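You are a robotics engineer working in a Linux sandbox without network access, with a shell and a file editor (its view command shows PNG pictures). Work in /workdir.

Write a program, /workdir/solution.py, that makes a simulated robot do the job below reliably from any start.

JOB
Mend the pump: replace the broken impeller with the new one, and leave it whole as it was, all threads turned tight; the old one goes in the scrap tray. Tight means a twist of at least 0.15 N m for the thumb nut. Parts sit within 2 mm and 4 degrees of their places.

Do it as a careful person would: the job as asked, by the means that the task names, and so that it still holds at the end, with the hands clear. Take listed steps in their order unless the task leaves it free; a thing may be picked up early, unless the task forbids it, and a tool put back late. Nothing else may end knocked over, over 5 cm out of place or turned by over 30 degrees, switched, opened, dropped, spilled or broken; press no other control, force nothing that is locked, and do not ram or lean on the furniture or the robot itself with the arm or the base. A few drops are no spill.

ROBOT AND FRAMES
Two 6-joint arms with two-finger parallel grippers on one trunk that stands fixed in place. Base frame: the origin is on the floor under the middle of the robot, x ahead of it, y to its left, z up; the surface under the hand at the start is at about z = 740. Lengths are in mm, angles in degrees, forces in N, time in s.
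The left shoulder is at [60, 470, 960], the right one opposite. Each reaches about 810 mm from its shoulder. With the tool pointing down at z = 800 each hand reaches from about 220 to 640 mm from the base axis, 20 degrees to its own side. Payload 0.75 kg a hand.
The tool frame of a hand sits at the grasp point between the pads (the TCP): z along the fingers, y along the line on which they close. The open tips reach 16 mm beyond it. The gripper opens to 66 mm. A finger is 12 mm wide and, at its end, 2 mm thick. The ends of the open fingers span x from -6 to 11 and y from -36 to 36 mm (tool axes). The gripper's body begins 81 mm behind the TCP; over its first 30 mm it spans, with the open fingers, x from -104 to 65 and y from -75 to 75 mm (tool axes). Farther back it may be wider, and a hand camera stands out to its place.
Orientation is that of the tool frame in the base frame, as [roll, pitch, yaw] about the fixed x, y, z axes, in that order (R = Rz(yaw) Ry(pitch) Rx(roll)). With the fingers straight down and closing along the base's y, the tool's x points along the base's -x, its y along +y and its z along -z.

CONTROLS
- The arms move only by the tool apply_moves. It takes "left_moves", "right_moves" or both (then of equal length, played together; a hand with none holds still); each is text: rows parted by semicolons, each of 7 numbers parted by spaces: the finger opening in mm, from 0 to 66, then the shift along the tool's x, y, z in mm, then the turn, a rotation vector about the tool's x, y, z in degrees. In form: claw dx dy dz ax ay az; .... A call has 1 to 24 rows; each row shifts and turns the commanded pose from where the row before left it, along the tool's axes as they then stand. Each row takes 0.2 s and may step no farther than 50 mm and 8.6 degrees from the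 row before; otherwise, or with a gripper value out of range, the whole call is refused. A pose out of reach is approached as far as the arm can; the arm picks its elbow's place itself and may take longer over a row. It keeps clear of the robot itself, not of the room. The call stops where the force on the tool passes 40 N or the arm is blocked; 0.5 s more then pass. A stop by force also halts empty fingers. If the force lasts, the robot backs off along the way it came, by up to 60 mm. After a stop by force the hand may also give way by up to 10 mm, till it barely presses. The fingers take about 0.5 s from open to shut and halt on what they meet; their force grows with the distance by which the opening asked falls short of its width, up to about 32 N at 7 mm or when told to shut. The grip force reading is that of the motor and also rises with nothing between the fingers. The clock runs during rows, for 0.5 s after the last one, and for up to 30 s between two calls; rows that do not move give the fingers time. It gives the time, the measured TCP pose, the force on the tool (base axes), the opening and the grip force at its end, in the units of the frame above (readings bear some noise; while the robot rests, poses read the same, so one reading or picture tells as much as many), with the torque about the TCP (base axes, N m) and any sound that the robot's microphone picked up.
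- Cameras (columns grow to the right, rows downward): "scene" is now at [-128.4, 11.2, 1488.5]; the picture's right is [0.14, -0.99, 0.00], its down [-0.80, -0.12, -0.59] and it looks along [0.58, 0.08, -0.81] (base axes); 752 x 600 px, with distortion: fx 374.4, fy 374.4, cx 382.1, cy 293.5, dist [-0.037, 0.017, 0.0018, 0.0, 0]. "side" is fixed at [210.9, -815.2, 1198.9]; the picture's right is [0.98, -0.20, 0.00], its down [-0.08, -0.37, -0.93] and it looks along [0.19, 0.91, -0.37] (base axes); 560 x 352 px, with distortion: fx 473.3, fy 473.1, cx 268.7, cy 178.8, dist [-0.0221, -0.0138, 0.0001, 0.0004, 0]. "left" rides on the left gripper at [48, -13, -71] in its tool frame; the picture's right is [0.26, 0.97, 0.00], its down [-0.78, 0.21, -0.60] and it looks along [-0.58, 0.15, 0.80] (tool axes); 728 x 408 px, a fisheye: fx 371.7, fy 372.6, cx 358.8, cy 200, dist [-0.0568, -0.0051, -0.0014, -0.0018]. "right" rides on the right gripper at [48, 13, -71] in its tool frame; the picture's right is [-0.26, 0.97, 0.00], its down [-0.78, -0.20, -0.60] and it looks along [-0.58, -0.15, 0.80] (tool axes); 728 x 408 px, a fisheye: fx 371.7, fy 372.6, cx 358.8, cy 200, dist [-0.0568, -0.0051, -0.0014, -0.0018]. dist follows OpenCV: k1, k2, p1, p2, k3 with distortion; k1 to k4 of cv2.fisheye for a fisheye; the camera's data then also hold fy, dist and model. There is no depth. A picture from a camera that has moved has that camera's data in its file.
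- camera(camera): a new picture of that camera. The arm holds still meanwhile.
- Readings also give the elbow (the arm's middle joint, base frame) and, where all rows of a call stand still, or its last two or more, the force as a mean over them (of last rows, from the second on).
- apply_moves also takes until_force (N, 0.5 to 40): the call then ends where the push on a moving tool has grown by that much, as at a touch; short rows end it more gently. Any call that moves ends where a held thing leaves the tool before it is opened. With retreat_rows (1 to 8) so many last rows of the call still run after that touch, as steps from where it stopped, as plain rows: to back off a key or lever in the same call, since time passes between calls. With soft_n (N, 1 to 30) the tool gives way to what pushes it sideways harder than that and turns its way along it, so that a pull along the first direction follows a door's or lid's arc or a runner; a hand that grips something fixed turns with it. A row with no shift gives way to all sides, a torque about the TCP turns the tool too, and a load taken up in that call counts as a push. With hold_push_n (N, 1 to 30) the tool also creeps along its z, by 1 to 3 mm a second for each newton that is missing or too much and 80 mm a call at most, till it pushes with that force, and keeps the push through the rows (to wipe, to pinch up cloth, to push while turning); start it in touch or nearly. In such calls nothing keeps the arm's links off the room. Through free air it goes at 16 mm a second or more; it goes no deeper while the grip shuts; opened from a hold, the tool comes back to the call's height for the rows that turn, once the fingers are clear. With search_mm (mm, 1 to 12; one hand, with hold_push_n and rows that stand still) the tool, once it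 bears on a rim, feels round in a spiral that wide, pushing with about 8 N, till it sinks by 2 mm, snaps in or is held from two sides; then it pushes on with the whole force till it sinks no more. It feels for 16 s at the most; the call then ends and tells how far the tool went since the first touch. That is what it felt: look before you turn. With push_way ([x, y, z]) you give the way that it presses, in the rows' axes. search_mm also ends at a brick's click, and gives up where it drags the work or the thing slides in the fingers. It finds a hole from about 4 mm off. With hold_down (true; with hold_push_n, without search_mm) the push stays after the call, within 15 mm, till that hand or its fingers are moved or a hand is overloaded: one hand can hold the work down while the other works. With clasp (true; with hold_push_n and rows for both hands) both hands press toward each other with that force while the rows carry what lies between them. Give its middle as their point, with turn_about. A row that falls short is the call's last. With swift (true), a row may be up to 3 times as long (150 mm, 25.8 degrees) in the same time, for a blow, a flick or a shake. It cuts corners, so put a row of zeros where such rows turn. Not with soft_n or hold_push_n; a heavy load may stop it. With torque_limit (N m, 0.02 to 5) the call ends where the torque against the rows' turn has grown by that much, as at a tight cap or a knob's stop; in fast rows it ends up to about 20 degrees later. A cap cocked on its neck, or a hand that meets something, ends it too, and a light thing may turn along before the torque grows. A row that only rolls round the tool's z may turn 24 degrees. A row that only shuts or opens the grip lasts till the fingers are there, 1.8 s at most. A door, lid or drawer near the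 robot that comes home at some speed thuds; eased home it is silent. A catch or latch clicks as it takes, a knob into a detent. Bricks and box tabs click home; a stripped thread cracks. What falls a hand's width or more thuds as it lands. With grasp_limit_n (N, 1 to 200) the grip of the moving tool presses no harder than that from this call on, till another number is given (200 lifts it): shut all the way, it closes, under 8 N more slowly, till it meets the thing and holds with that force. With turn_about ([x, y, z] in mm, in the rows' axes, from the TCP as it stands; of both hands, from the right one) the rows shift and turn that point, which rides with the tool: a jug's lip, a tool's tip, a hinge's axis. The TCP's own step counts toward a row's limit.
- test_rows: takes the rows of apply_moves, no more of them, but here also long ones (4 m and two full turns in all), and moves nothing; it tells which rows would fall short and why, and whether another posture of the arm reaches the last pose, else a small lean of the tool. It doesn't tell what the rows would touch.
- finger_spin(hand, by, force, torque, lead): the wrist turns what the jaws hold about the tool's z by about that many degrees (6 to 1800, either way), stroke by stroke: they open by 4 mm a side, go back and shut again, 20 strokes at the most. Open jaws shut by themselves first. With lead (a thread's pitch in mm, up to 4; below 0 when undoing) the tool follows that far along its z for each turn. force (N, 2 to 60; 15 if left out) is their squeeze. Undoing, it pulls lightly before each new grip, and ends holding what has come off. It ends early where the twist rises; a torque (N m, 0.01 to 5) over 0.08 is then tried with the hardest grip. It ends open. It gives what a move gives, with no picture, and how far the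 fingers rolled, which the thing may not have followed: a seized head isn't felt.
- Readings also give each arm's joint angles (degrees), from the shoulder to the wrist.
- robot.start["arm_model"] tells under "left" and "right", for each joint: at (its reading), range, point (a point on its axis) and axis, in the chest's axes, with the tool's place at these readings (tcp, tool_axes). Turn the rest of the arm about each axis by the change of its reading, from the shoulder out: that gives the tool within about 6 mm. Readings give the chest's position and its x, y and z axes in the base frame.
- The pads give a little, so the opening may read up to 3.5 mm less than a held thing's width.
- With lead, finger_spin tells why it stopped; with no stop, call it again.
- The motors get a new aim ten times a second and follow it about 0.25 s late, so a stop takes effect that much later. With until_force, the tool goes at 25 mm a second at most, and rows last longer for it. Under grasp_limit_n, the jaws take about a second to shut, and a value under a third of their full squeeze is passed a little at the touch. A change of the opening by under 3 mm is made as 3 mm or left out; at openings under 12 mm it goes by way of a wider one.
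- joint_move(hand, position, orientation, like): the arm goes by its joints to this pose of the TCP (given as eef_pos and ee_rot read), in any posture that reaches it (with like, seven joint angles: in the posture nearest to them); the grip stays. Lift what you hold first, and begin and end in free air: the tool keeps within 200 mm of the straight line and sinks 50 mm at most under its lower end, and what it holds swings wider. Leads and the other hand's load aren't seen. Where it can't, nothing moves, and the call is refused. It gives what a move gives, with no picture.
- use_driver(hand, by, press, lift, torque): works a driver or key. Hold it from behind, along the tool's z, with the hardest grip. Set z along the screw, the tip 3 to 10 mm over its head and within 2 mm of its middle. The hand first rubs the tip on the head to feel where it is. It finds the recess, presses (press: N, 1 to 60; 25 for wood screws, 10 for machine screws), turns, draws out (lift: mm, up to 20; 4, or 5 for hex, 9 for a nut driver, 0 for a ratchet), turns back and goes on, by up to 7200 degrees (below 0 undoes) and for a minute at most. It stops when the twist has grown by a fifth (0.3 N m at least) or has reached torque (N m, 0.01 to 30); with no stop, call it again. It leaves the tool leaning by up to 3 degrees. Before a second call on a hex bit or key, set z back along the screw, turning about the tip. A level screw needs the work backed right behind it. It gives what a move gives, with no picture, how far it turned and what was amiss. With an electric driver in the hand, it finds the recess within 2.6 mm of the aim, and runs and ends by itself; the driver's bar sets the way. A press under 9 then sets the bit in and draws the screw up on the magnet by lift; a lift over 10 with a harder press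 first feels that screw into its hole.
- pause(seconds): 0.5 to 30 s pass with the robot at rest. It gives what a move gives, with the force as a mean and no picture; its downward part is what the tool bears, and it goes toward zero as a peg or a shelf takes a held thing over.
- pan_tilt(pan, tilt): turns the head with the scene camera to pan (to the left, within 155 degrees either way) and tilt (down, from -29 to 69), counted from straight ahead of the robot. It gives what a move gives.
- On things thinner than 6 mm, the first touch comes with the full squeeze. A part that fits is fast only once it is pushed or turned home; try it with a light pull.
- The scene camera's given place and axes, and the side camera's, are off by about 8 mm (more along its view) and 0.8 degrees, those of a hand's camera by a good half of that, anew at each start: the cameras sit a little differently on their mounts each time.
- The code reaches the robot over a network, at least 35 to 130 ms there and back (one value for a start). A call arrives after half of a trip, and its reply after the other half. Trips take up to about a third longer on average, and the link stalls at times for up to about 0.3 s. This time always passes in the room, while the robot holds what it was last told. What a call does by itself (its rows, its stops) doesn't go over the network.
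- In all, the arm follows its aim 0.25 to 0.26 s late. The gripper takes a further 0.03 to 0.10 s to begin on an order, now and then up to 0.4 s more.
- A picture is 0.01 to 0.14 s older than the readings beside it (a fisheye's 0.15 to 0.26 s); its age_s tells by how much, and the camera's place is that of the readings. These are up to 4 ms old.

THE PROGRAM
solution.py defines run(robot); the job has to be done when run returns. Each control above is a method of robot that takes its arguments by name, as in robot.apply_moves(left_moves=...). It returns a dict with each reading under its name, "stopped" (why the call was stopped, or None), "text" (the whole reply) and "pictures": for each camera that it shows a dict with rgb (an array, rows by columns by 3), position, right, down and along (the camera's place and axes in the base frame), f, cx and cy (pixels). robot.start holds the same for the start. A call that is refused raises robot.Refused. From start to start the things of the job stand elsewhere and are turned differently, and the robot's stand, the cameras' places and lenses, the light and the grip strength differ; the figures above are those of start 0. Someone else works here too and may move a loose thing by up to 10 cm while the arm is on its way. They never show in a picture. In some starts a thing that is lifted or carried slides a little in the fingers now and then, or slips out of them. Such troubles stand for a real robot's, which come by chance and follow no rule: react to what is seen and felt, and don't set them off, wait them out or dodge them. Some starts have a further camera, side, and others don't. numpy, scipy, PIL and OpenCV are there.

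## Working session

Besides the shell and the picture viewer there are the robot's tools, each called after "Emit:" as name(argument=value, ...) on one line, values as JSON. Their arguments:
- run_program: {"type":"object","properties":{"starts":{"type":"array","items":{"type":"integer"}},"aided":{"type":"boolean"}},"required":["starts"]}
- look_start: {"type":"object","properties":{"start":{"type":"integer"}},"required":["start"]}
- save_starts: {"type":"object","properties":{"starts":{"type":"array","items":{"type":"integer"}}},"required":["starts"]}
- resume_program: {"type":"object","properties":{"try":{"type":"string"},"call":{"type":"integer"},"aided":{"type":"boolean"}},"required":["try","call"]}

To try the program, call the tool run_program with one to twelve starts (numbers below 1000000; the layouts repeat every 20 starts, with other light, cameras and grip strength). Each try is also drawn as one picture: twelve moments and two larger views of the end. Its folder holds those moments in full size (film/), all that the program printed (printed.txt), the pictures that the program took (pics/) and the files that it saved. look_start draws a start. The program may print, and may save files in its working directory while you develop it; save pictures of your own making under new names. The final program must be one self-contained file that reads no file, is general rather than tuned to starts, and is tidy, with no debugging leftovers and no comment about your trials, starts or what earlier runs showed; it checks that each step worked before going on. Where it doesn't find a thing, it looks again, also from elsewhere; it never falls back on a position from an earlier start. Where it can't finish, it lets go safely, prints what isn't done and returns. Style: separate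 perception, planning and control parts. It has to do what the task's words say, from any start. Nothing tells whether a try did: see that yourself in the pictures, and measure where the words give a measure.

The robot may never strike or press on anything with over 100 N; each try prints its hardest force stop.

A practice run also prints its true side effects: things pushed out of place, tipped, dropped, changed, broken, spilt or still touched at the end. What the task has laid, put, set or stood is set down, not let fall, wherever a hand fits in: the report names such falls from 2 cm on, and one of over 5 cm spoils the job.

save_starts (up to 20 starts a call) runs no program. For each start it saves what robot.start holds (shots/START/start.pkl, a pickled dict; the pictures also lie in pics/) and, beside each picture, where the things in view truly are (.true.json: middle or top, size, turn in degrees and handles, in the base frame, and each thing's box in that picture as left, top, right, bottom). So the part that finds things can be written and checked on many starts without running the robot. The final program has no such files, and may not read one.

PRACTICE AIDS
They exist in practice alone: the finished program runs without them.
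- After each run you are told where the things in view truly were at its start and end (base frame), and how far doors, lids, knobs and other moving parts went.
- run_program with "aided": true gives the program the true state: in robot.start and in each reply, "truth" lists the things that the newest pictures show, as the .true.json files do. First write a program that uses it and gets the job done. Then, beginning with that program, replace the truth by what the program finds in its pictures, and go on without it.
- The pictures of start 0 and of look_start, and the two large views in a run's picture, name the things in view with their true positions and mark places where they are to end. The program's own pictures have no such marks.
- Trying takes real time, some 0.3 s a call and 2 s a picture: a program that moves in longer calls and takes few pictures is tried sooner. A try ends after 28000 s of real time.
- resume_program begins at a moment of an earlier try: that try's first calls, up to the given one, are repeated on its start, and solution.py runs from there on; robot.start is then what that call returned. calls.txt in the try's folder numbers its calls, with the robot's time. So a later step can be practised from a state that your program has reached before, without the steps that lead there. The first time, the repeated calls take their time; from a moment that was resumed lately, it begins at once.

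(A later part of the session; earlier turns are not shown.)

```bash
cd /workdir; cat src/30*.py src/35*.py src/37*.py
```

```text
# ======================================================================================================
# Perception: pictures, and fitting shapes to their edges
# ======================================================================================================


class View:
    """One picture with its lens and the camera's pose."""

    def __init__(self, picture):
        self.rgb = picture["rgb"]
        self.size = np.array(self.rgb.shape[1::-1])
        self.image = cv2.GaussianBlur(self.rgb.astype(np.float32), (0, 0), 0.7)
        axes = np.column_stack([picture["right"], picture["down"], picture["along"]])
        self.camera = pose(Rotation.from_matrix(axes).as_matrix(), picture["position"])
        self.focal = np.array([picture["f"], picture.get("fy", picture["f"])], float)
        self.centre = np.array([picture["cx"], picture["cy"]], float)
        self.fisheye = picture.get("model") == "fisheye"
        self.dist = np.array(picture.get("dist", np.zeros(5)), float)
        self.blind = np.zeros(self.rgb.shape[:2], np.uint8)
        if self.fisheye:
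            rows, columns = np.indices(self.blind.shape)
            self.blind[np.hypot(columns - self.centre[0], rows - self.centre[1]) > 0.94 * self.focal[0]] = 1

    def project(self, points):
        """Pixels of points that are given in the camera's frame."""
        k = self.dist
        if self.fisheye:
            radius = np.hypot(points[..., 0], points[..., 1]) + 1e-9
            angle = np.minimum(np.arctan2(radius, points[..., 2]), 1.5)
            a = angle * angle
            bent = angle * (1 + a * (k[0] + a * (k[1] + a * (k[2] + a * k[3]))))
            return points[..., :2] * (bent / radius)[..., None] * self.focal + self.centre
        depth = np.maximum(points[..., 2], 1e-3)
        x, y = points[..., 0] / depth, points[..., 1] / depth
        a = x * x + y * y
        gain = 1 + a * (k[0] + a * (k[1] + a * k[4]))
        bent = np.stack([x * gain + 2 * k[2] * x * y + k[3] * (a + 2 * x * x),
                         y * gain + k[2] * (a + 2 * y * y) + 2 * k[3] * x * y], -1)
        return bent * self.focal + self.centre

    def pixels(self, points):
        return self.project(carry(inv(self.camera), points))

    def on_level(self, pixels, z):
        """Where the rays of these pixels meet the level z."""
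        lens = np.array([[self.focal[0], 0, self.centre[0]], [0, self.focal[1], self.centre[1]], [0, 0, 1]])
        straighten = cv2.fisheye.undistortPoints if self.fisheye else cv2.undistortPoints
        flat = straighten(np.array(pixels, float).reshape(-1, 1, 2), lens, self.dist).reshape(-1, 2)
        rays = np.c_[flat, np.ones(len(flat))] @ self.camera[:3, :3].T
        return self.camera[:3, 3] + rays * ((z - self.camera[2, 3]) / rays[:, 2:])

    def sample(self, field, pixels):
        cells = np.clip(np.rint(pixels), 0, self.size - 1).astype(int)
        return field[cells[..., 1], cells[..., 0]]

    def shows(self, pixels):
        inside = ((pixels > 3) & (pixels < self.size - 4)).all(axis=-1)
        return inside & (self.sample(self.blind, pixels) == 0)

    def cover_up(self, hulls, margin=3):
        """Leaves out the part of the picture behind these convex bodies, given in the camera's frame."""
        covered = np.zeros_like(self.blind)
        for corners in hulls:
            cv2.fillConvexPoly(covered, cv2.convexHull(np.rint(self.project(web(corners, 5))).astype(np.int32)), 1)
        self.blind |= cv2.dilate(covered, np.ones((2 * margin + 1, 2 * margin + 1)))

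    def outline(self, shape, frame):
        """The shape's edge points in sight, their pixels and their normals in the picture."""
        local = inv(self.camera) @ frame
        points, tangents = shape.edges(inv(local)[:3, 3])
        pixels = self.project(carry(local, points))
        along = self.project(carry(local, points + 0.1 * tangents)) - pixels
        along /= norm(along, axis=1)[:, None] + 1e-12
        return points, pixels, np.c_[along[:, 1], -along[:, 0]]

    def nearest_edges(self, pixels, normals, reach):
        """How far along each normal the likeliest edge lies, and whether there is one."""
        offsets = np.arange(-reach - 1, reach + 1.01, 0.5)
        across = pixels[:, None] + offsets[None, :, None] * normals[:, None]
        along = np.c_[-normals[:, 1], normals[:, 0]][:, None]
        profile = 0.0
        for slide in (-1.5, 0.0, 1.5):
            at = (across + slide * along).astype(np.float32)
            profile += cv2.remap(self.image, at[..., 0], at[..., 1], cv2.INTER_LINEAR,
                                 borderMode=cv2.BORDER_REPLICATE) / 3
        slope = norm(profile[:, 2:] - profile[:, :-2], axis=2)
        offsets = offsets[1:-1]
        peak = np.zeros(slope.shape, bool)
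        peak[:, 1:-1] = (slope[:, 1:-1] >= slope[:, :-2]) & (slope[:, 1:-1] > slope[:, 2:])
        merit = np.sqrt(slope) * peak * np.exp(-0.5 * (offsets / (0.7 * reach)) ** 2)
        best, each = np.clip(merit.argmax(1), 1, len(offsets) - 2), np.arange(len(pixels))
        before, top, after = slope[each, best - 1], slope[each, best], slope[each, best + 1]
        distance = offsets[best] + 0.25 * np.clip((before - after) / (before - 2 * top + after - 1e-6), -1, 1)
        return distance, (merit.max(1) > 0) & (top > 4.0)

    def slopes(self):
        """The strength and direction of the edge at each pixel."""
        dx, dy = cv2.Sobel(self.image, -1, 1, 0) / 8, cv2.Sobel(self.image, -1, 0, 1) / 8
        channel = (dx ** 2 + dy ** 2).argmax(2)[..., None]
        dx, dy = np.take_along_axis(dx, channel, 2)[..., 0], np.take_along_axis(dy, channel, 2)[..., 0]
        return np.hypot(dx, dy), np.arctan2(dy, dx)

    def edge_fields(self, blurs):
        """For each blur, how much of an edge there is near each pixel in each of eight directions."""
        strength, direction = self.slopes()
        strength = strength / (strength + 5) * (self.blind == 0)
        maps = [(strength * np.cos(direction - k * np.pi / 8) ** 12).astype(np.float32) for k in range(8)]
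        for blur in blurs:
            fields = np.stack([cv2.GaussianBlur(cv2.dilate(m, np.ones((blur, blur))), (0, 0), blur / 2) for m in maps])
            fields[:, self.blind > 0] = fields[:, [0, -1], :] = fields[:, :, [0, -1]] = 1.3 * fields.mean()
            yield fields

    def agreement(self, fields, points, normals):
        """How well each set of points (in the camera's frame) lies on edges with these normals."""
        bins = np.rint(np.arctan2(normals[:, 1], normals[:, 0]) / np.pi * 8).astype(int) % 8
        cells = np.clip(np.rint(self.project(points)), 0, self.size - 1).astype(int)
        return fields[bins, cells[..., 1], cells[..., 0]].mean(-1)


class Fit:
    """Where a shape was found, which share of its edge points agree, and how many of them were in sight."""

    def __init__(self, frame, share=0.0, count=0, spread=None):
        self.frame, self.share, self.count = frame, share, count
        self.spread = np.eye(6) * 1e6 if spread is None else spread

    def good(self, share=0.5, count=40):
        return self.share >= share and self.count >= count


def refine(view, shape, frame, doubt, expected=None, reaches=(6, 4, 3, 2, 2)):
    """Draws the shape onto the edges near it. Doubt is the covariance of a step from the expected pose."""
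    expected = frame if expected is None else expected
    stiffness = inv(doubt)
    fit = Fit(frame)
    for reach in reaches:
        points, pixels, normals = view.outline(shape, frame)
        seen = view.shows(pixels)
        if seen.sum() < 12:
            return Fit(frame)
        points, pixels, normals = points[seen], pixels[seen], normals[seen]
        distance, found = view.nearest_edges(pixels, normals, reach)
        local = inv(view.camera) @ frame
        slopes = np.stack([((view.project(carry(local @ step(0.01 * axis), points)) - pixels) * normals).sum(1)
                           for axis in np.eye(6)], 1) / 0.01
        strayed = step_of(inv(expected) @ frame)
        change = np.zeros(6)
        for _ in range(5):
            weights = 0.5 * found / (1 + ((distance - slopes @ change) / (reach / 3)) ** 2) ** 2
            system = (slopes.T * weights) @ slopes + stiffness
            change = np.linalg.solve(system, (slopes.T * weights) @ distance - stiffness @ strayed)
        frame = frame @ step(change)
        fit = Fit(frame, np.mean(found & (np.abs(distance - slopes @ change) < 0.9)), len(points), inv(system))
    return fit


def search(view, shape, frame, doubt, samples=1000):
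    """The pose, within the doubt, at which the shape lies best on the picture's edges."""
    points, _, normals = view.outline(shape, frame)
    if len(points) < 12:
        return frame
    stride = max(1, len(points) // 250)
    points, normals = points[::stride], normals[::stride]
    local, random = inv(view.camera) @ frame, np.random.default_rng(0)
    middle, spread = np.zeros(6), doubt
    for fields in view.edge_fields((11, 9, 7, 5, 3, 3)):
        steps = random.multivariate_normal(middle, spread, samples)
        steps[0] = middle
        moved = points @ turn(steps[:, 3:]).transpose(0, 2, 1) + steps[:, None, :3]
        best = steps[np.argsort(-view.agreement(fields, carry(local, moved), normals))[:samples // 40]]
        middle, spread = best.mean(0), 1.5 * np.cov(best.T) + 1e-4 * doubt
    return frame @ step(best[0])


def hunt(view, shape, around, radius, yaws=(0,), keep=6):
    """Fits of the shape on the level of a pose, within the radius of it and turned by one of the yaws; best first."""
    pitch = 2.0 * norm(around[:3, 3] - view.camera[:3, 3]) / view.focal[0]
    pitch, fields = max(pitch, radius / 45), next(view.edge_fields((3 + 2 * int(radius / 45 / pitch),)))
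    fields -= 0.7 * fields.mean(0)
    line = np.arange(-radius, radius + pitch / 2, pitch)
    grid = np.stack(np.meshgrid(line, line, [0.0]), -1).reshape(-1, 3)
    grid = grid[norm(grid, axis=1) <= radius]
    tiles, trials = np.rint(grid / (20 * pitch)), []
    for tile in np.unique(tiles, axis=0):
        offsets = grid[(tiles == tile).all(1)]
        middle = offsets.mean(0)
        for yaw in yaws:
            frame = shift(*middle) @ pose(about_z(yaw) @ around[:3, :3], around[:3, 3])
            points, _, normals = view.outline(shape, frame)
            stride = len(points) // 130 + 1
            moved = carry(frame, points[::stride]) + (offsets - middle)[:, None]
            scores = view.agreement(fields, carry(inv(view.camera), moved), normals[::stride])
            trials.append((scores.max(), shift(*offsets[scores.argmax()] - middle) @ frame))
    trials.sort(key=lambda trial: -trial[0])
    fits = [refine(view, shape, frame, doubt_of(2 * pitch, pitch, 0.7, 4), reaches=(4, 3, 2, 2))
            for _, frame in trials[:keep]]
    return sorted(fits, key=lambda fit: -fit.share)


def doubt_of(sideways, height, tilt, yaw):
    return np.diag(np.square([sideways, sideways, height, tilt, tilt, yaw], dtype=float))


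def passed_on(doubt, source, frame):
    """What the doubt about a step of the source means for a thing at the frame that rides on it."""
    local = inv(source) @ frame
    slopes = np.stack([step_of(inv(local) @ step(0.01 * axis) @ local) for axis in np.eye(6)], 1) / 0.01
    return slopes @ doubt @ slopes.T


def locate(view, shape, frame, doubt, enough=0.55):
    """Fits the shape where it is expected, and searches round about if that does not convince."""
    fit = refine(view, shape, frame, doubt)
    if fit.share < enough:
        other = refine(view, shape, search(view, shape, frame, doubt), doubt, frame)
        if other.share > fit.share:
            fit = other
    return fit


def find_fingers(view, tool, gap):
    """The tool's pose in the picture, from the outlines of the dark fingers."""
    shape = finger_shape(gap)
    points, pixels, normals = view.outline(shape, tool)
    local = inv(view.camera) @ tool
    middles = view.project(carry(local, np.outer(np.sign(points[:, 1]), (0, gap / 2 + 3, 0)) + (4, 0, 0)))
    outward = normals * np.sign(((pixels - middles) * normals).sum(1))[:, None]
    light = cv2.GaussianBlur(np.log(view.image.mean(2) + 10), (0, 0), 1.5)
    across, along = np.arange(-12, 12.1, 0.75), np.arange(-16, 16.1, 2.0)
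    shifts = np.stack(np.meshgrid(across, across, along), -1).reshape(-1, 3)
    tried = view.project(carry(local, points)[None] + shifts[:, None])
    contrast = view.sample(light, tried + 2 * outward) - view.sample(light, tried - 2 * outward)
    best = shifts[np.clip(contrast, -0.5, 0.7).mean(1).argmax()]
    return refine(view, shape, view.camera @ shift(*best) @ local, doubt_of(10, 10, 0.3, 0.3), tool)


# ======================================================================================================
# Perception: the table as the head's camera shows it
# ======================================================================================================

GRID = np.stack(np.meshgrid(np.arange(180.0, 801, 3), np.arange(-600.0, 601, 3), [TABLE], indexing="ij"), -1)[:, :, 0]


def newest(found, known):
    return known if found is None else found


class Scene:
    """Finds things on the table, to within a centimetre or two. The slip corrects the camera's given place."""

    def __init__(self, picture, slip):
        self.view = View(picture)
        self.view.camera = shift(*slip) @ self.view.camera
        self.ground = self.view.pixels(GRID)
        middle = self.view.sample(self.view.image, self.ground[40:120, 100:300]).reshape(-1, 3)
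        greyest = middle[np.argsort(np.ptp(middle, axis=1) / (middle.mean(1) + 1))[:len(middle) // 2]]
        cast = np.median(greyest / (greyest.mean(1)[:, None] + 1), axis=0)
        hue, saturation, value = cv2.split(cv2.cvtColor((self.view.image / cast).astype(np.float32), cv2.COLOR_RGB2HSV))
        self.red = (np.abs(wrap(hue)) < 14) & (saturation > 0.33) & (value > 45)
        self.brown = (np.abs(hue - 30) < 14) & (saturation > 0.25) & (value > 45)

    def patches(self, colour, level, least, most):
        """The middles of the patches of a colour that lie over the table, by their area in square mm."""
        count, labels = cv2.connectedComponents(cv2.morphologyEx(colour.astype(np.uint8), cv2.MORPH_OPEN, np.ones((3, 3))))
        points = GRID + (0, 0, level)
        pixels = self.view.pixels(points)
        labels = self.view.sample(labels, pixels) * self.view.shows(pixels)
        areas = 9 * np.bincount(labels.ravel(), minlength=count)
        return [points[labels == k].mean(0) * (1, 1, 0) + TABLE * UP
                for k in np.argsort(-areas) if k and least < areas[k] < most]

    def best(self, shape, middles, radius, yaws, share):
        fits = [hunt(self.view, shape, shift(*middle), radius, yaws)[0] for middle in middles]
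        fits = [fit for fit in fits if fit.good(share, 20)]
        return standing(max(fits, key=lambda fit: fit.share).frame, middles[0][2]) if fits else None

    def tray(self):
        return self.best(TRAY, self.patches(self.red, 18, 5000, 35000)[:2], 45, range(-180, 0, 5), 0.45)

    def board(self):
        return self.best(BOARD, self.patches(self.brown, 6, 15000, 90000)[:3], 70, range(-180, 0, 3), 0.45)

    def nuts(self, level):
        return self.patches(self.red, level + 28, 150, 2200)

    def closed_pump(self, shape):
        middles = [sum(three) / 3 - sum(STUDS) / 3 for three in combinations(self.nuts(NUT_SEAT), 3)
                   if all(abs(norm(a - b) - 90) < 17 for a, b in combinations(three, 2))]
        return self.best(shape, middles[:5], 20, range(0, 360, 5), 0.4)

    def candidates(self, part, around):
        """Likely places of a part that was last known at a pose, best first."""
        if part.shape is NUT:
            return sorted((shift(*middle) for middle in self.nuts(0)), key=lambda frame: apart(frame, around))
        yaws = np.arange(0, part.period, 10 if part.period > 90 else 30) if part.period else (0,)
        return [fit.frame for fit in hunt(self.view, part.shape, around, 175, yaws)]

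    def room(self):
        """For each point of the grid, how far it is to the nearest edge in the picture."""
        strength = self.view.slopes()[0] / (self.view.image.mean(2) + 20)
        busy = self.view.sample(cv2.dilate(strength, np.ones((2, 2))), self.ground) > 0.055
        _, labels, sizes, _ = cv2.connectedComponentsWithStats(np.uint8(busy | ~self.view.shows(self.ground)))
        free = (labels == 0) | (sizes[labels, cv2.CC_STAT_AREA] < 25)
        return 3 * cv2.distanceTransform(np.uint8(free), cv2.DIST_L2, 5)


# ======================================================================================================
# Perception: the parts as a hand's camera shows them
# ======================================================================================================


def see_pump(view, shape, expected):
    """Fits the pump near its expected place, and failing that, farther round about."""
    near = passed_on(doubt_of(2, 2, 1, 1), view.camera, expected) + doubt_of(1.5, 1, 0.1, 1.5)
    fit = locate(view, shape, expected, near)
    for radius in (35, 120):
        if fit.share < 0.45:
            guess = hunt(view, shape, expected, radius, range(-radius // 3, radius // 3 + 1, 6))[0].frame
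            wide = passed_on(doubt_of(5, 5, 2.5, 2.5), view.camera, guess) + doubt_of(4, 2, 0.1, 3)
            fit = max(fit, locate(view, shape, guess, wide, 0.65), key=lambda fit: fit.share * fit.good(0))
    return fit


def see_standing(view, part, expected, radius):
    """Fits a part that stands upright within the radius of its expected place."""
    doubt = part.doubt(3, 1.5, 0.7, 4)
    fit = refine(view, part.shape, expected, doubt)
    if fit.share < 0.65 or radius > 10:
        for guess in hunt(view, part.shape, expected, radius, part.yaws, 4)[:2]:
            fit = max(fit, locate(view, part.shape, guess.frame, doubt, 0.65), key=lambda fit: fit.share * fit.good(0))
    return fit


def see_seated(view, part, shape, seat):
    """Fits a part on its studs or shaft, where it may stand somewhat higher or lower than expected."""
    doubt = part.doubt(0.7, 1.5, 0.5, 2)
    fits = [refine(view, shape, raised(seat, part.rise + by), doubt) for by in (0, -1.5, 1.5, 3)]
    if max(fit.share for fit in fits) < 0.55:
        fits.append(locate(view, shape, raised(seat, 3), part.doubt(1.5, 4, 1, 4)))
    return max(fits, key=lambda fit: fit.share)


def see_held(view, part, tool):
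    """Fits a part between the fingers, where it may have slid or swung along the pads."""
    expected = tool @ part.held
    for play in (1, 3):
        slides = np.diag(np.square([1.5 * play, 0.7, 1.5 * play, 1.2, 3 * play, 0.01]))
        doubt = passed_on(slides, tool @ shift(*PINCH), expected) + part.doubt(0.1, 0.1, 0.1, 2 * play)
        fit = locate(view, part.shape, expected, doubt, 0.7)
        if fit.good():
            break
    return fit


class Calibration:
    """A Kalman filter over the joint offsets of both arms and the pump's place, fed by sightings of the pump."""

    def __init__(self, arms):
        self.arms = arms
        self.doubt = np.diag(np.square([1, 1, 1, 2.5, 2.5, 2.5] * 2 + [12, 12, 5]))

    def forget_pump(self):
        self.doubt[12:, 12:] += np.diag(np.square([40, 40, 15]))

    def learn(self, arm, view, fit, pump):
        """Corrects the arms, the view and the fit, and gives the pump's new place."""
        first = 6 * self.arms.index(arm)
        slots = np.r_[first:first + 6, 12:15]
        local, joints, middle = inv(view.camera) @ fit.frame, arm.joints, shift(0, 0, 100)

        def mismatch(state):
            seen = forward(joints + state[:6], arm.shoulder) @ arm.mount @ local
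            return step_of(inv(upright(state[6], state[7], TABLE, state[8]) @ middle) @ seen @ middle)

        self.doubt += np.diag(np.square([0.03] * 12 + [0.5, 0.5, 0.3]))
        prior = np.r_[self.arms[0].offsets, self.arms[1].offsets, pump[:2, 3], bearing(pump[:, 0])]
        state = prior.copy()
        for attempt in range(4):
            error = mismatch(state[slots])
            slopes = np.zeros((6, 15))
            slopes[:, slots] = np.stack([mismatch(state[slots] + 0.01 * axis) - error for axis in np.eye(9)], 1) / 0.01
            weights = inv(slopes @ self.doubt @ slopes.T + doubt_of(1.0, 1.0, 0.35, 0.3) + fit.spread)
            if attempt == 0 and error @ weights @ error > 30:
                self.forget_pump()
                continue
            gain = self.doubt @ slopes.T @ weights
            state = prior - gain @ (error + slopes @ (prior - state))
        self.doubt -= gain @ slopes @ self.doubt
        self.arms[0].offsets, self.arms[1].offsets = state[:6], state[6:12]
        view.camera = arm.tool @ arm.mount
        fit.frame = view.camera @ local
        return upright(state[12], state[13], TABLE, state[14])
```

```bash
cd /workdir; cat src/40*.py src/50*.py
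```

```text
# ======================================================================================================
# Planning: what lies where, how to hold a part, and where to lay it aside
# ======================================================================================================

PINCH = np.array([1.0, 0.0, 10.0])
STEADY_STRETCH, EASY_STRETCH, FULL_STRETCH = 570.0, 580.0, 590.0
STROKE_OPENING = 33.0
RELAY_COST = 10.0
TRUNK = 185.0


class Part:
    """A loose part: how it is gripped, where it belongs on the pump, and where it is.

    Pinch is the height of the grip over its foot, and the slants are the hand's headings at which the fingers fit.
    At the height of the mouth the foot meets its stud or shaft, and at that of the rest it comes to lie by itself.
    It looks the same after a turn by the period (0: by any angle).
    """

    def __init__(self, name, shape, seat, *, pinch, width, opening, squeeze, radius, mouth, rest, period, slants=None):
        self.name, self.shape, self.seat = name, shape, seat
        self.pinch, self.width, self.opening, self.squeeze, self.slants = pinch, width, opening, squeeze, slants
        self.radius, self.mouth, self.rest, self.period = radius, mouth, rest, period
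        self.height = max(solid[4] for solid in shape.solids)
        self.hover = raised(seat, mouth + 5 - seat[2, 3])
        self.mounted = True
        self.frame = None
        self.arm = self.held = None
        self.undone = 0.0

    def fills(self, gap):
        return abs(gap - self.width) < 3.5

    @property
    def lying(self):
        return not self.mounted and self.arm is None and self.frame is not None

    @property
    def slid(self):
        """Whether it has slid far down between the fingers."""
        return self.pinch - carry(inv(self.held), PINCH)[2] < -4.5

    @property
    def rise(self):
        """How far a nut stands above its seat, going by the turns that it was given."""
        return np.clip(self.undone, 0, THREAD) * LEAD / 360

    @property
    def yaws(self):
        return np.arange(0, self.period, 12) if self.period else (0,)

    def doubt(self, sideways, height, tilt, yaw):
        return doubt_of(sideways, height, tilt, yaw if self.period else 0.01)


class Bench:
    """What is known of the things on the table."""

    def __init__(self):
        self.nuts = [Part("thumb nut", NUT, shift(*stud + NUT_SEAT * UP), pinch=31.5, width=23.0, opening=36,
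                          squeeze=24, radius=12, mouth=88, rest=78, period=0) for stud in STUDS]
        self.cover = Part("cover", COVER, shift(0, 0, FLANGE), pinch=47, width=33.5, opening=54, squeeze=200,
                          radius=66, mouth=88, rest=FLANGE, period=360)
        impeller = partial(Part, seat=shift(0, 0, IMPELLER_SEAT), squeeze=200, radius=24, mouth=84, rest=72.5)
        self.old = impeller("broken impeller", OLD_IMPELLER, pinch=21, width=12.5, opening=30, period=360,
                            slants=[slant for slant in range(0, 360, 15) if slant % 90])
        self.new = impeller("new impeller", NEW_IMPELLER, pinch=10, width=45, opening=58, period=90,
                            slants=range(0, 360, 90))
        self.new.mounted = False
        self.parts = self.nuts + [self.cover, self.old, self.new]
        self.pump = self.board = self.tray = self.room = None

    def load_of(self, arm):
        return next((part for part in self.parts if part.arm is arm), None)

    def pump_shape(self, unsure=None, without=False):
        """The pump as it now looks. An unsure nut only hides things; on request the part is left out."""
        shape = BASE if self.cover.mounted else MOTOR
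        for part in self.nuts + [self.cover] if self.cover.mounted else (self.old, self.new):
            if part.mounted and not (without and part is unsure):
                shape = shape.plus(part.shape, part.seat, edges=part is not unsure or part not in self.nuts)
            elif part in self.nuts and not part.mounted:
                shape = shape.plus(STUD, part.seat)
        return shape

    def taken(self, frame, but):
        """Whether another part is known to be at this place."""
        return any(part is not but and (part.mounted or part.lying) and apart(frame, self.place_of(part)) < 20
                   for part in self.parts)

    def obstacles(self, but):
        shape = Shape().plus(MOTOR, self.pump, edges=False)
        for part in self.parts:
            if part is not but and (part.mounted or part.lying):
                shape = shape.plus(part.shape, self.place_of(part), edges=False)
        return shape

    def place_of(self, part):
        return self.pump @ part.seat if part.mounted else part.frame

    def top(self):
        return TABLE + (FLANGE + self.cover.height if self.cover.mounted else IMPELLER_SEAT + self.old.height)

    def level(self, point):
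        """The height of the surface at this point."""
        if outside(self.board, point, 105, 150) < 0:
            return TABLE + BOARD_FLOOR
        return TABLE + (TRAY_FLOOR if outside(self.tray, point, 75, 60) < 0 else 0.0)

    def crowding(self, part, points, taken):
        """By how much the part, stood at each point, would lack room to its neighbours and to edges."""
        on_board = carry(inv(self.board), points)
        gaps = [np.abs(outside(self.board, points, 102, 147)) - 10, outside(self.tray, points, 75, 60) - 12,
                outside(self.pump, points, 75, 65) - 6, 100 + on_board[:, 0], 600 - on_board[:, 0],
                160 + on_board[:, 1], 175 - on_board[:, 1]]
        gaps += [norm((on_board - peg)[:, :2], axis=1) - 13 for peg in BOARD_PEGS]
        for other, frame in [(other, other.frame) for other in self.parts if other.lying and other is not part] + taken:
            elbow_room = 12 if self.cover in (part, other) else 34
            gaps.append(norm(points[:, :2] - frame[:2, 3], axis=1) - other.radius - elbow_room)
        return np.maximum(0, part.radius - np.min(gaps, axis=0))


def outside(frame, points, half_x, half_y):
    """How far the points lie outside an oblong; inside it, the value is negative."""
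    return (np.abs(carry(inv(frame), points)[..., :2]) - (half_x, half_y)).max(-1)


def grasp(point, heading, lean):
    return pose(tool_axes(heading, lean), point) @ shift(*-PINCH)


def stretch(arm, tool):
    return norm(carry(tool, (0, 0, -HAND)) - arm.shoulder)


def lean_for(arm, point, heading, reach):
    """The least lean of the hand that brings the point within reach."""
    leans = np.radians(np.arange(46))[:, None]
    wrists = point + (HAND + PINCH[2]) * (np.cos(leans) * UP - np.sin(leans) * polar(1, heading))
    reached = norm(wrists - arm.shoulder, axis=1) <= reach
    return float(reached.argmax()) if reached.any() else 90.0


def within_reach(arm, tool):
    """The pose, leaned farther if the arm would be overstretched."""
    across = polar(1, bearing(tool[:3, 3] - arm.shoulder) - 90)
    for lean in range(40):
        leaned = pose(turn(lean * across) @ tool[:3, :3], tool[:3, 3])
        if stretch(arm, leaned) <= FULL_STRETCH:
            break
    return leaned


def lean_of(part):
    """By how much the hand leans while the part in it is upright."""
    return 180 - tilt_of(part.held)


def hand_for(part, frame, heading=None):
    """The hand's pose that brings the held part to the frame; with a heading, the part is turned to suit it."""
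    if heading is not None:
        frame = frame @ pose(about_z(heading - heading_of(frame @ inv(part.held))))
    return frame @ inv(part.held)


def viewpoint(arm, point, depth, swing=0.0):
    """A pose from which the hand's camera has the point in clear view, about this far beyond the fingers."""
    heading = bearing(point - arm.shoulder) + swing
    for lean in range(0, 40, 2):
        tool = pose(tool_axes(heading, lean), point) @ shift(0.36 * (depth - 60), 0, -depth)
        if stretch(arm, tool) <= STEADY_STRETCH:
            break
    return tool


def hand_points(gap):
    """Points on the outside of the fingers, the gripper's body and its camera."""
    body = [(x, y, -81) for x in np.linspace(-104, 65, 9) for y in np.linspace(-75, 75, 8)]
    camera = [(x, y, -54) for x in (45, 68) for y in np.linspace(-38, 38, 6)]
    return np.vstack([web(hull, 7) for hull in finger_hulls(gap)] + [body, camera])


class Hold:
    """A way for an arm to hold a part: the hand's heading and lean, and how awkward that is."""

    def __init__(self, arm, heading, lean, cost):
        self.arm, self.heading, self.lean, self.cost = arm, heading, lean, cost

    def tool(self, part, frame):
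        """The hand's pose on the part. A flat grip is made with the middle of the pads, a round one near the axis."""
        return grasp(carry(frame, part.pinch * UP), self.heading, self.lean) @ shift(-2 * bool(part.slants), 0, 0)


def possible_holds(bench, arm, part, frame, least_lean=0.0, headings=None, rise=0.0, reach=EASY_STRETCH):
    """For each heading, the hold of the part at the frame that also allows lifting it by the rise."""
    point = carry(frame, part.pinch * UP)
    azimuth = bearing(point - arm.shoulder)
    obstacles, hand = bench.obstacles(part), hand_points(part.opening)
    for heading in azimuth + np.arange(-90, 91, 10) if headings is None else headings:
        lean = max(least_lean, lean_for(arm, point + rise * UP, heading, reach))
        tool = grasp(point, heading, lean)
        joints, outline = backward(tool, arm.shoulder), carry(tool, hand)
        clearance = min(obstacles.clearance(outline), norm(outline[:, :2], axis=1).min() - TRUNK)
        cost = lean + 0.02 * abs(wrap(heading - azimuth)) + max(0, abs(joints[5]) - 130) + max(0, 20 - joints[4])
        yield Hold(arm, heading, lean, cost + 0.5 * max(0, 12 - clearance) + 4 * max(0, 3 - clearance))


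def plan_hold(*where, **how):
    return min(possible_holds(*where, **how), key=lambda hold: hold.cost)


def plan_transfer(bench, arm, part, source, goal):
    """The hold in which to take the part, so that the same grip can bring it to the goal."""
    yaw = bearing(source[:, 0])
    if part is bench.cover and goal[2, 3] > TABLE + FLANGE:
        holds = []
        for offset in range(0, 360, 15):
            there = plan_hold(bench, arm, part, goal, headings=[bearing(goal[:, 0]) + offset])
            holds.append(plan_hold(bench, arm, part, source, there.lean, [yaw + offset]))
            holds[-1].cost += there.cost - there.lean
        return min(holds, key=lambda hold: hold.cost)
    there = plan_hold(bench, arm, part, goal)
    hold = plan_hold(bench, arm, part, source, there.lean, yaw + np.array(part.slants) if part.slants else None, 20)
    hold.cost += plan_hold(bench, arm, part, goal, hold.lean).cost - hold.lean
    return hold


def plan_spot(bench, part, arms, lean, taken=()):
    """The best free place to stand the part within reach of these arms at this lean, and how poor a place it is."""
    points = GRID[::2, ::2].reshape(-1, 3)
    from_pump = norm(points - bench.pump[:3, 3], axis=1)
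    costs = 3 * bench.crowding(part, points, list(taken)) + 0.005 * from_pump
    costs += 0.5 * np.maximum(0, (150 if part in bench.nuts else 115) - from_pump)
    costs += 14 * np.maximum(0, 1 - bench.room[::2, ::2].ravel() / (part.radius + 12)) ** 2
    costs += 0.6 * np.maximum(0, TRUNK + 105 - norm(points[:, :2], axis=1))
    farthest = EASY_STRETCH - 6 + HAND * np.sin(np.radians(lean))
    for arm in arms:
        radius = norm(points[:, :2] - arm.shoulder[:2], axis=1)
        costs += np.maximum(0, radius - farthest) + 0.2 * np.maximum(0, 280 + 9 * lean - radius)
    point = points[costs.argmin()]
    return shift(point[0], point[1], bench.level(point)), costs.min()


def hand_at(bench, part, goal):
    """The hand's pose that brings the held part to the goal. Only the cover has to be turned right on the pump."""
    if part is bench.cover and goal[2, 3] > TABLE + FLANGE:
        return hand_for(part, goal)
    holds = possible_holds(bench, part.arm, part, goal, lean_of(part))
    return hand_for(part, goal, min(holds, key=lambda hold: hold.cost + 4 * hold.lean).heading)


def plan_route(bench, arms, part, goal):
    """How to take the part for the goal, and a spot on which to take it anew if that is easier than going direct."""
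    def easiest(start, end):
        return min((plan_transfer(bench, arm, part, start, end) for arm in arms), key=lambda hold: hold.cost)

    direct = easiest(bench.place_of(part), goal)
    routes = [(direct.cost, direct, None)]
    for lean in (0, 6, 12, 18, 24) if direct.cost > RELAY_COST else ():
        spot, poorness = plan_spot(bench, part, arms, lean)
        first, second = easiest(bench.place_of(part), spot), easiest(spot, goal)
        routes.append((max(second.cost + 0.25 * first.cost, 0.6 * first.cost) + poorness + 4, first, spot))
    return min(routes, key=lambda route: route[0])[1:]


def plan_removal(bench, arms, part):
    """The hold in which to take a nut or the cover off, and where to stand it. Nuts leave room for the cover."""
    taken = [] if part is bench.cover else [(bench.cover, plan_removal(bench, arms, bench.cover)[1])]
    options = []
    for arm in arms:
        for least_lean in (0, 5, 10, 15):
            hold = plan_hold(bench, arm, part, bench.pump @ part.hover, least_lean)
            spot, poorness = plan_spot(bench, part, [arm], hold.lean, taken)
            options.append((hold.cost + poorness, hold, spot))
    return min(options, key=lambda option: option[0])[1:]


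def plan_scrap_spot(bench, arms):
    """The middle of the tray, or a nearer place on its floor if that is a long reach."""
    points = [carry(bench.tray, (x, y, TRAY_FLOOR)) for x in (0, -30, 30) for y in (0, -15, 15)]
    return shift(*min(points, key=lambda point: max(560, min(norm((point - arm.shoulder)[:2]) for arm in arms))))


def in_tray(bench, frame):
    return outside(bench.tray, frame[:3, 3], 75, 60) < -10


def plan_sweep(bench, nut, arm, tool):
    """The angles of the last joint between which the fingers clear the pump and still sit well on the nut."""
    obstacles, hand = bench.obstacles(nut), hand_points(STROKE_OPENING)
    middle, margin = arm.joints_for(tool)[5], np.interp(stretch(arm, tool), (550, 570), (4, 5.5))
    ends = []
    for way in (-5, 5):
        roll = 0
        while abs(middle + roll + way) < 163:
            rolled = tool @ pose(about_z(roll + way))
            if abs(roll) >= 20 and (obstacles.clearance(carry(rolled, hand)) < margin or abs(rolled[2, 1]) > 0.22):
                break
            roll += way
        ends.append(middle + roll)
    return ends


# ======================================================================================================
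# Control: the arms
# ======================================================================================================


class Trouble(Exception):
    """A step did not work."""


class PumpGone(Trouble):
    """The pump has to be found anew."""


class Arm:
    """One arm. Its poses are true ones: the joint offsets learnt from the pictures are allowed for."""

    SIDE_RUN = np.array([3.0, 0, 0, 3.0, 0, 3.0])
    FRICTION = np.array([0.15, 0.65, 0.5, 0.2, 0.2, 0.3])
    DOWNWARD = np.array([-1.0, 1, 1, -1, -1, -1])
    TRIM = np.array([-0.05, -0.55, 0.0, -0.2, -0.2, -0.3])

    def __init__(self, robot, side):
        self.robot, self.side = robot, side
        start = robot.start
        self.shoulder = np.array(start["chest position"]) + start["arm_model"][side]["point"][1]
        self.home = pose(tool_axes(0), (330, 400 if side == "left" else -400, 1020))
        self.offsets = np.array([0.0, -1.0, 1.5, 0.0, -1.5, 0.0])
        self.trim = self.TRIM.copy()
        self.take_readings(start)
        self.aim, self.wanted = self.read.copy(), self.joints
        self.claw = 66.0
        self.given_mount = inv(self.read) @ View(start["pictures"][side]).camera
        self.mount = self.given_mount

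    def take_readings(self, reply):
        axes = Rotation.from_euler("xyz", reply[self.side + "_ee_rot"], degrees=True).as_matrix()
        self.read = pose(axes, reply[self.side + "_eef_pos"])
        self.gap = reply[self.side + "_finger_gap"]
        self.twist = axes[:, 2] @ reply[self.side + "_torque"]
        self.reply = reply

    @property
    def joints(self):
        return backward(self.read, self.shoulder)

    @property
    def tool(self):
        return forward(self.joints + self.offsets, self.shoulder)

    def joints_for(self, tool):
        return backward(tool, self.shoulder) - self.offsets

    def halted(self, expected=False):
        """Whether the last call ended early, which leaves the command where the arm is."""
        early = bool(self.reply["stopped"]) or "out of reach" in self.reply["text"]
        if early:
            self.aim, self.wanted = self.read.copy(), self.joints
        if self.reply["stopped"] and not expected:
            raise Trouble(f"the {self.side} arm stopped: {self.reply['stopped']}")
        return early

    def play(self, rows, may_stop=False, **options):
        """Plays the rows and tells whether all of them ran."""
        for first in range(0, len(rows), 24):
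            batch = np.round(rows[first:first + 24], 3)
            text = "; ".join(" ".join("%.3f" % value for value in row) for row in batch)
            self.take_readings(self.robot.apply_moves(**{self.side + "_moves": text}, **options))
            self.claw = batch[-1][0]
            if self.halted(may_stop):
                return False
            for row in batch:
                self.aim = self.aim @ step(row[1:])
        return True

    def steer(self, commands, **options):
        """Leads the commanded pose through these joint angles."""
        rows, at = [], self.aim
        for command in commands:
            whole = step_of(inv(at) @ forward(command, self.shoulder))
            count = int(max(1, np.ceil(norm(whole[:3]) / 49), np.ceil(norm(whole[3:]) / 8.5)))
            stations = [at @ step(whole * k / count) for k in range(count + 1)]
            rows += [(self.claw, *step_of(inv(a) @ b)) for a, b in zip(stations, stations[1:])]
            at = stations[-1]
        return self.play(rows, **options)

    def jump(self, command):
        """Commands these joint angles outright, which also clears the drift that rows leave."""
        self.aim = forward(command, self.shoulder)
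        self.take_readings(self.robot.joint_move(
            hand=self.side, position=self.aim[:3, 3].tolist(), like=list(self.reply[self.side + "_joint angles"]),
            orientation=Rotation.from_matrix(self.aim[:3, :3]).as_euler("xyz", degrees=True).tolist()))
        self.wanted = self.joints
        self.halted()

    def led(self, joints, way):
        """What to command so that joints that turn this way (-1 to 1) come to rest at these angles."""
        return joints + self.trim + (way - self.DOWNWARD) * self.FRICTION

    def move(self, *tools, pace=40.0, **options):
        """Goes straight from pose to pose, leading each joint by its friction."""
        commands = []
        for tool in tools:
            at = forward(self.wanted + self.offsets, self.shoulder)
            whole = step_of(inv(at) @ tool)
            count = int(max(1, np.ceil(norm(whole[:3]) / pace), np.ceil(norm(whole[3:]) / 8)))
            for k in range(1, count + 1):
                before, self.wanted = self.wanted, self.joints_for(at @ step(whole * k / count))
                swing = (self.wanted - before) * count
                commands.append(self.led(self.wanted, np.clip(swing / (0.25, 0.25, 0.25, 2, 0.25, 1), -1, 1)))
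        return self.steer(commands, **options)

    def sink(self, tool):
        """Goes on down to a pose below."""
        self.jump(self.joints_for(tool) + self.trim)

    def settle(self, tool, point=PINCH, within=1.0, height=22.0):
        """Comes down onto the pose till the given point of the hand rests on its goal.

        The joints stick and slip, so that small corrections fail; each attempt takes a whole new run-up.
        """
        for attempt in range(10):
            aside = self.joints_for(within_reach(self, raised(tool, height + 20))) + self.SIDE_RUN
            self.move(raised(tool, height), forward(aside + self.offsets, self.shoulder), pace=15)
            self.sink(raised(tool, height))
            self.sink(tool)
            miss = norm((carry(self.tool, point) - carry(tool, point)) * (1, 1, 0.4))
            if miss < within * (1 + 0.08 * attempt):
                return
            self.trim += (self.joints_for(tool) - self.joints) * np.clip(miss / 2, 0.4, 1.0)
            self.trim = np.clip(self.trim, self.TRIM - 1.5, self.TRIM + 1.5)
        if miss > 2 + within:
            self.trim = self.TRIM.copy()
            raise Trouble(f"the {self.side} hand does not get to its place")

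    def relax(self, share=1.0):
        """Takes the lead off the joints, so that they neither creep nor push."""
        self.wanted = self.joints
        self.steer([self.led(self.wanted, (1 - share) * self.DOWNWARD)])

    def press(self, force):
        """Presses straight down with this force and comes back. Gives what was heard."""
        command, down = backward(self.aim, self.shoulder), -2 * self.aim[2, :3]
        self.play([(self.claw, *down, 0, 0, 0)] * 24, may_stop=True, until_force=force)
        heard = self.reply.get("heard") or ""
        self.jump(command)
        return heard

    def grip(self, claw, **options):
        self.play([(claw, 0, 0, 0, 0, 0, 0)] * 2, **options)

    def roll(self, angle, claw, rate=23.9, lead=0.0, **options):
        """Sets the fingers, then rolls the hand, following a thread with this lead."""
        count = max(1, int(np.ceil(abs(angle) / rate)))
        rows = [(claw, 0, 0, 0, 0, 0, 0)] + [(claw, 0, 0, lead * angle / 360 / count, 0, 0, angle / count)] * count
        self.play(rows, **options)
        self.wanted = self.joints

    def roll_to(self, angle, claw):
        self.roll(angle - backward(self.aim, self.shoulder)[5], claw)

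    def rest(self):
        self.take_readings(self.robot.pause(seconds=0.5))

    def picture(self):
        self.rest()
        return View(self.robot.camera(camera=self.side)["pictures"][self.side])

    def look(self):
        view = self.picture()
        self.read = view.camera @ inv(self.given_mount)
        view.camera = self.tool @ self.mount
        view.cover_up([carry(inv(self.mount), hull) for hull in finger_hulls(self.gap)])
        return view

    def learn_mount(self):
        """Learns how the camera sits on the hand, and tells whether that worked."""
        view = self.picture()
        self.given_mount = inv(self.read) @ view.camera
        fit = find_fingers(view, self.read, self.gap)
        if fit.good(0.7, 80):
            self.mount = inv(fit.frame) @ view.camera
        return fit.good(0.7, 80)
```

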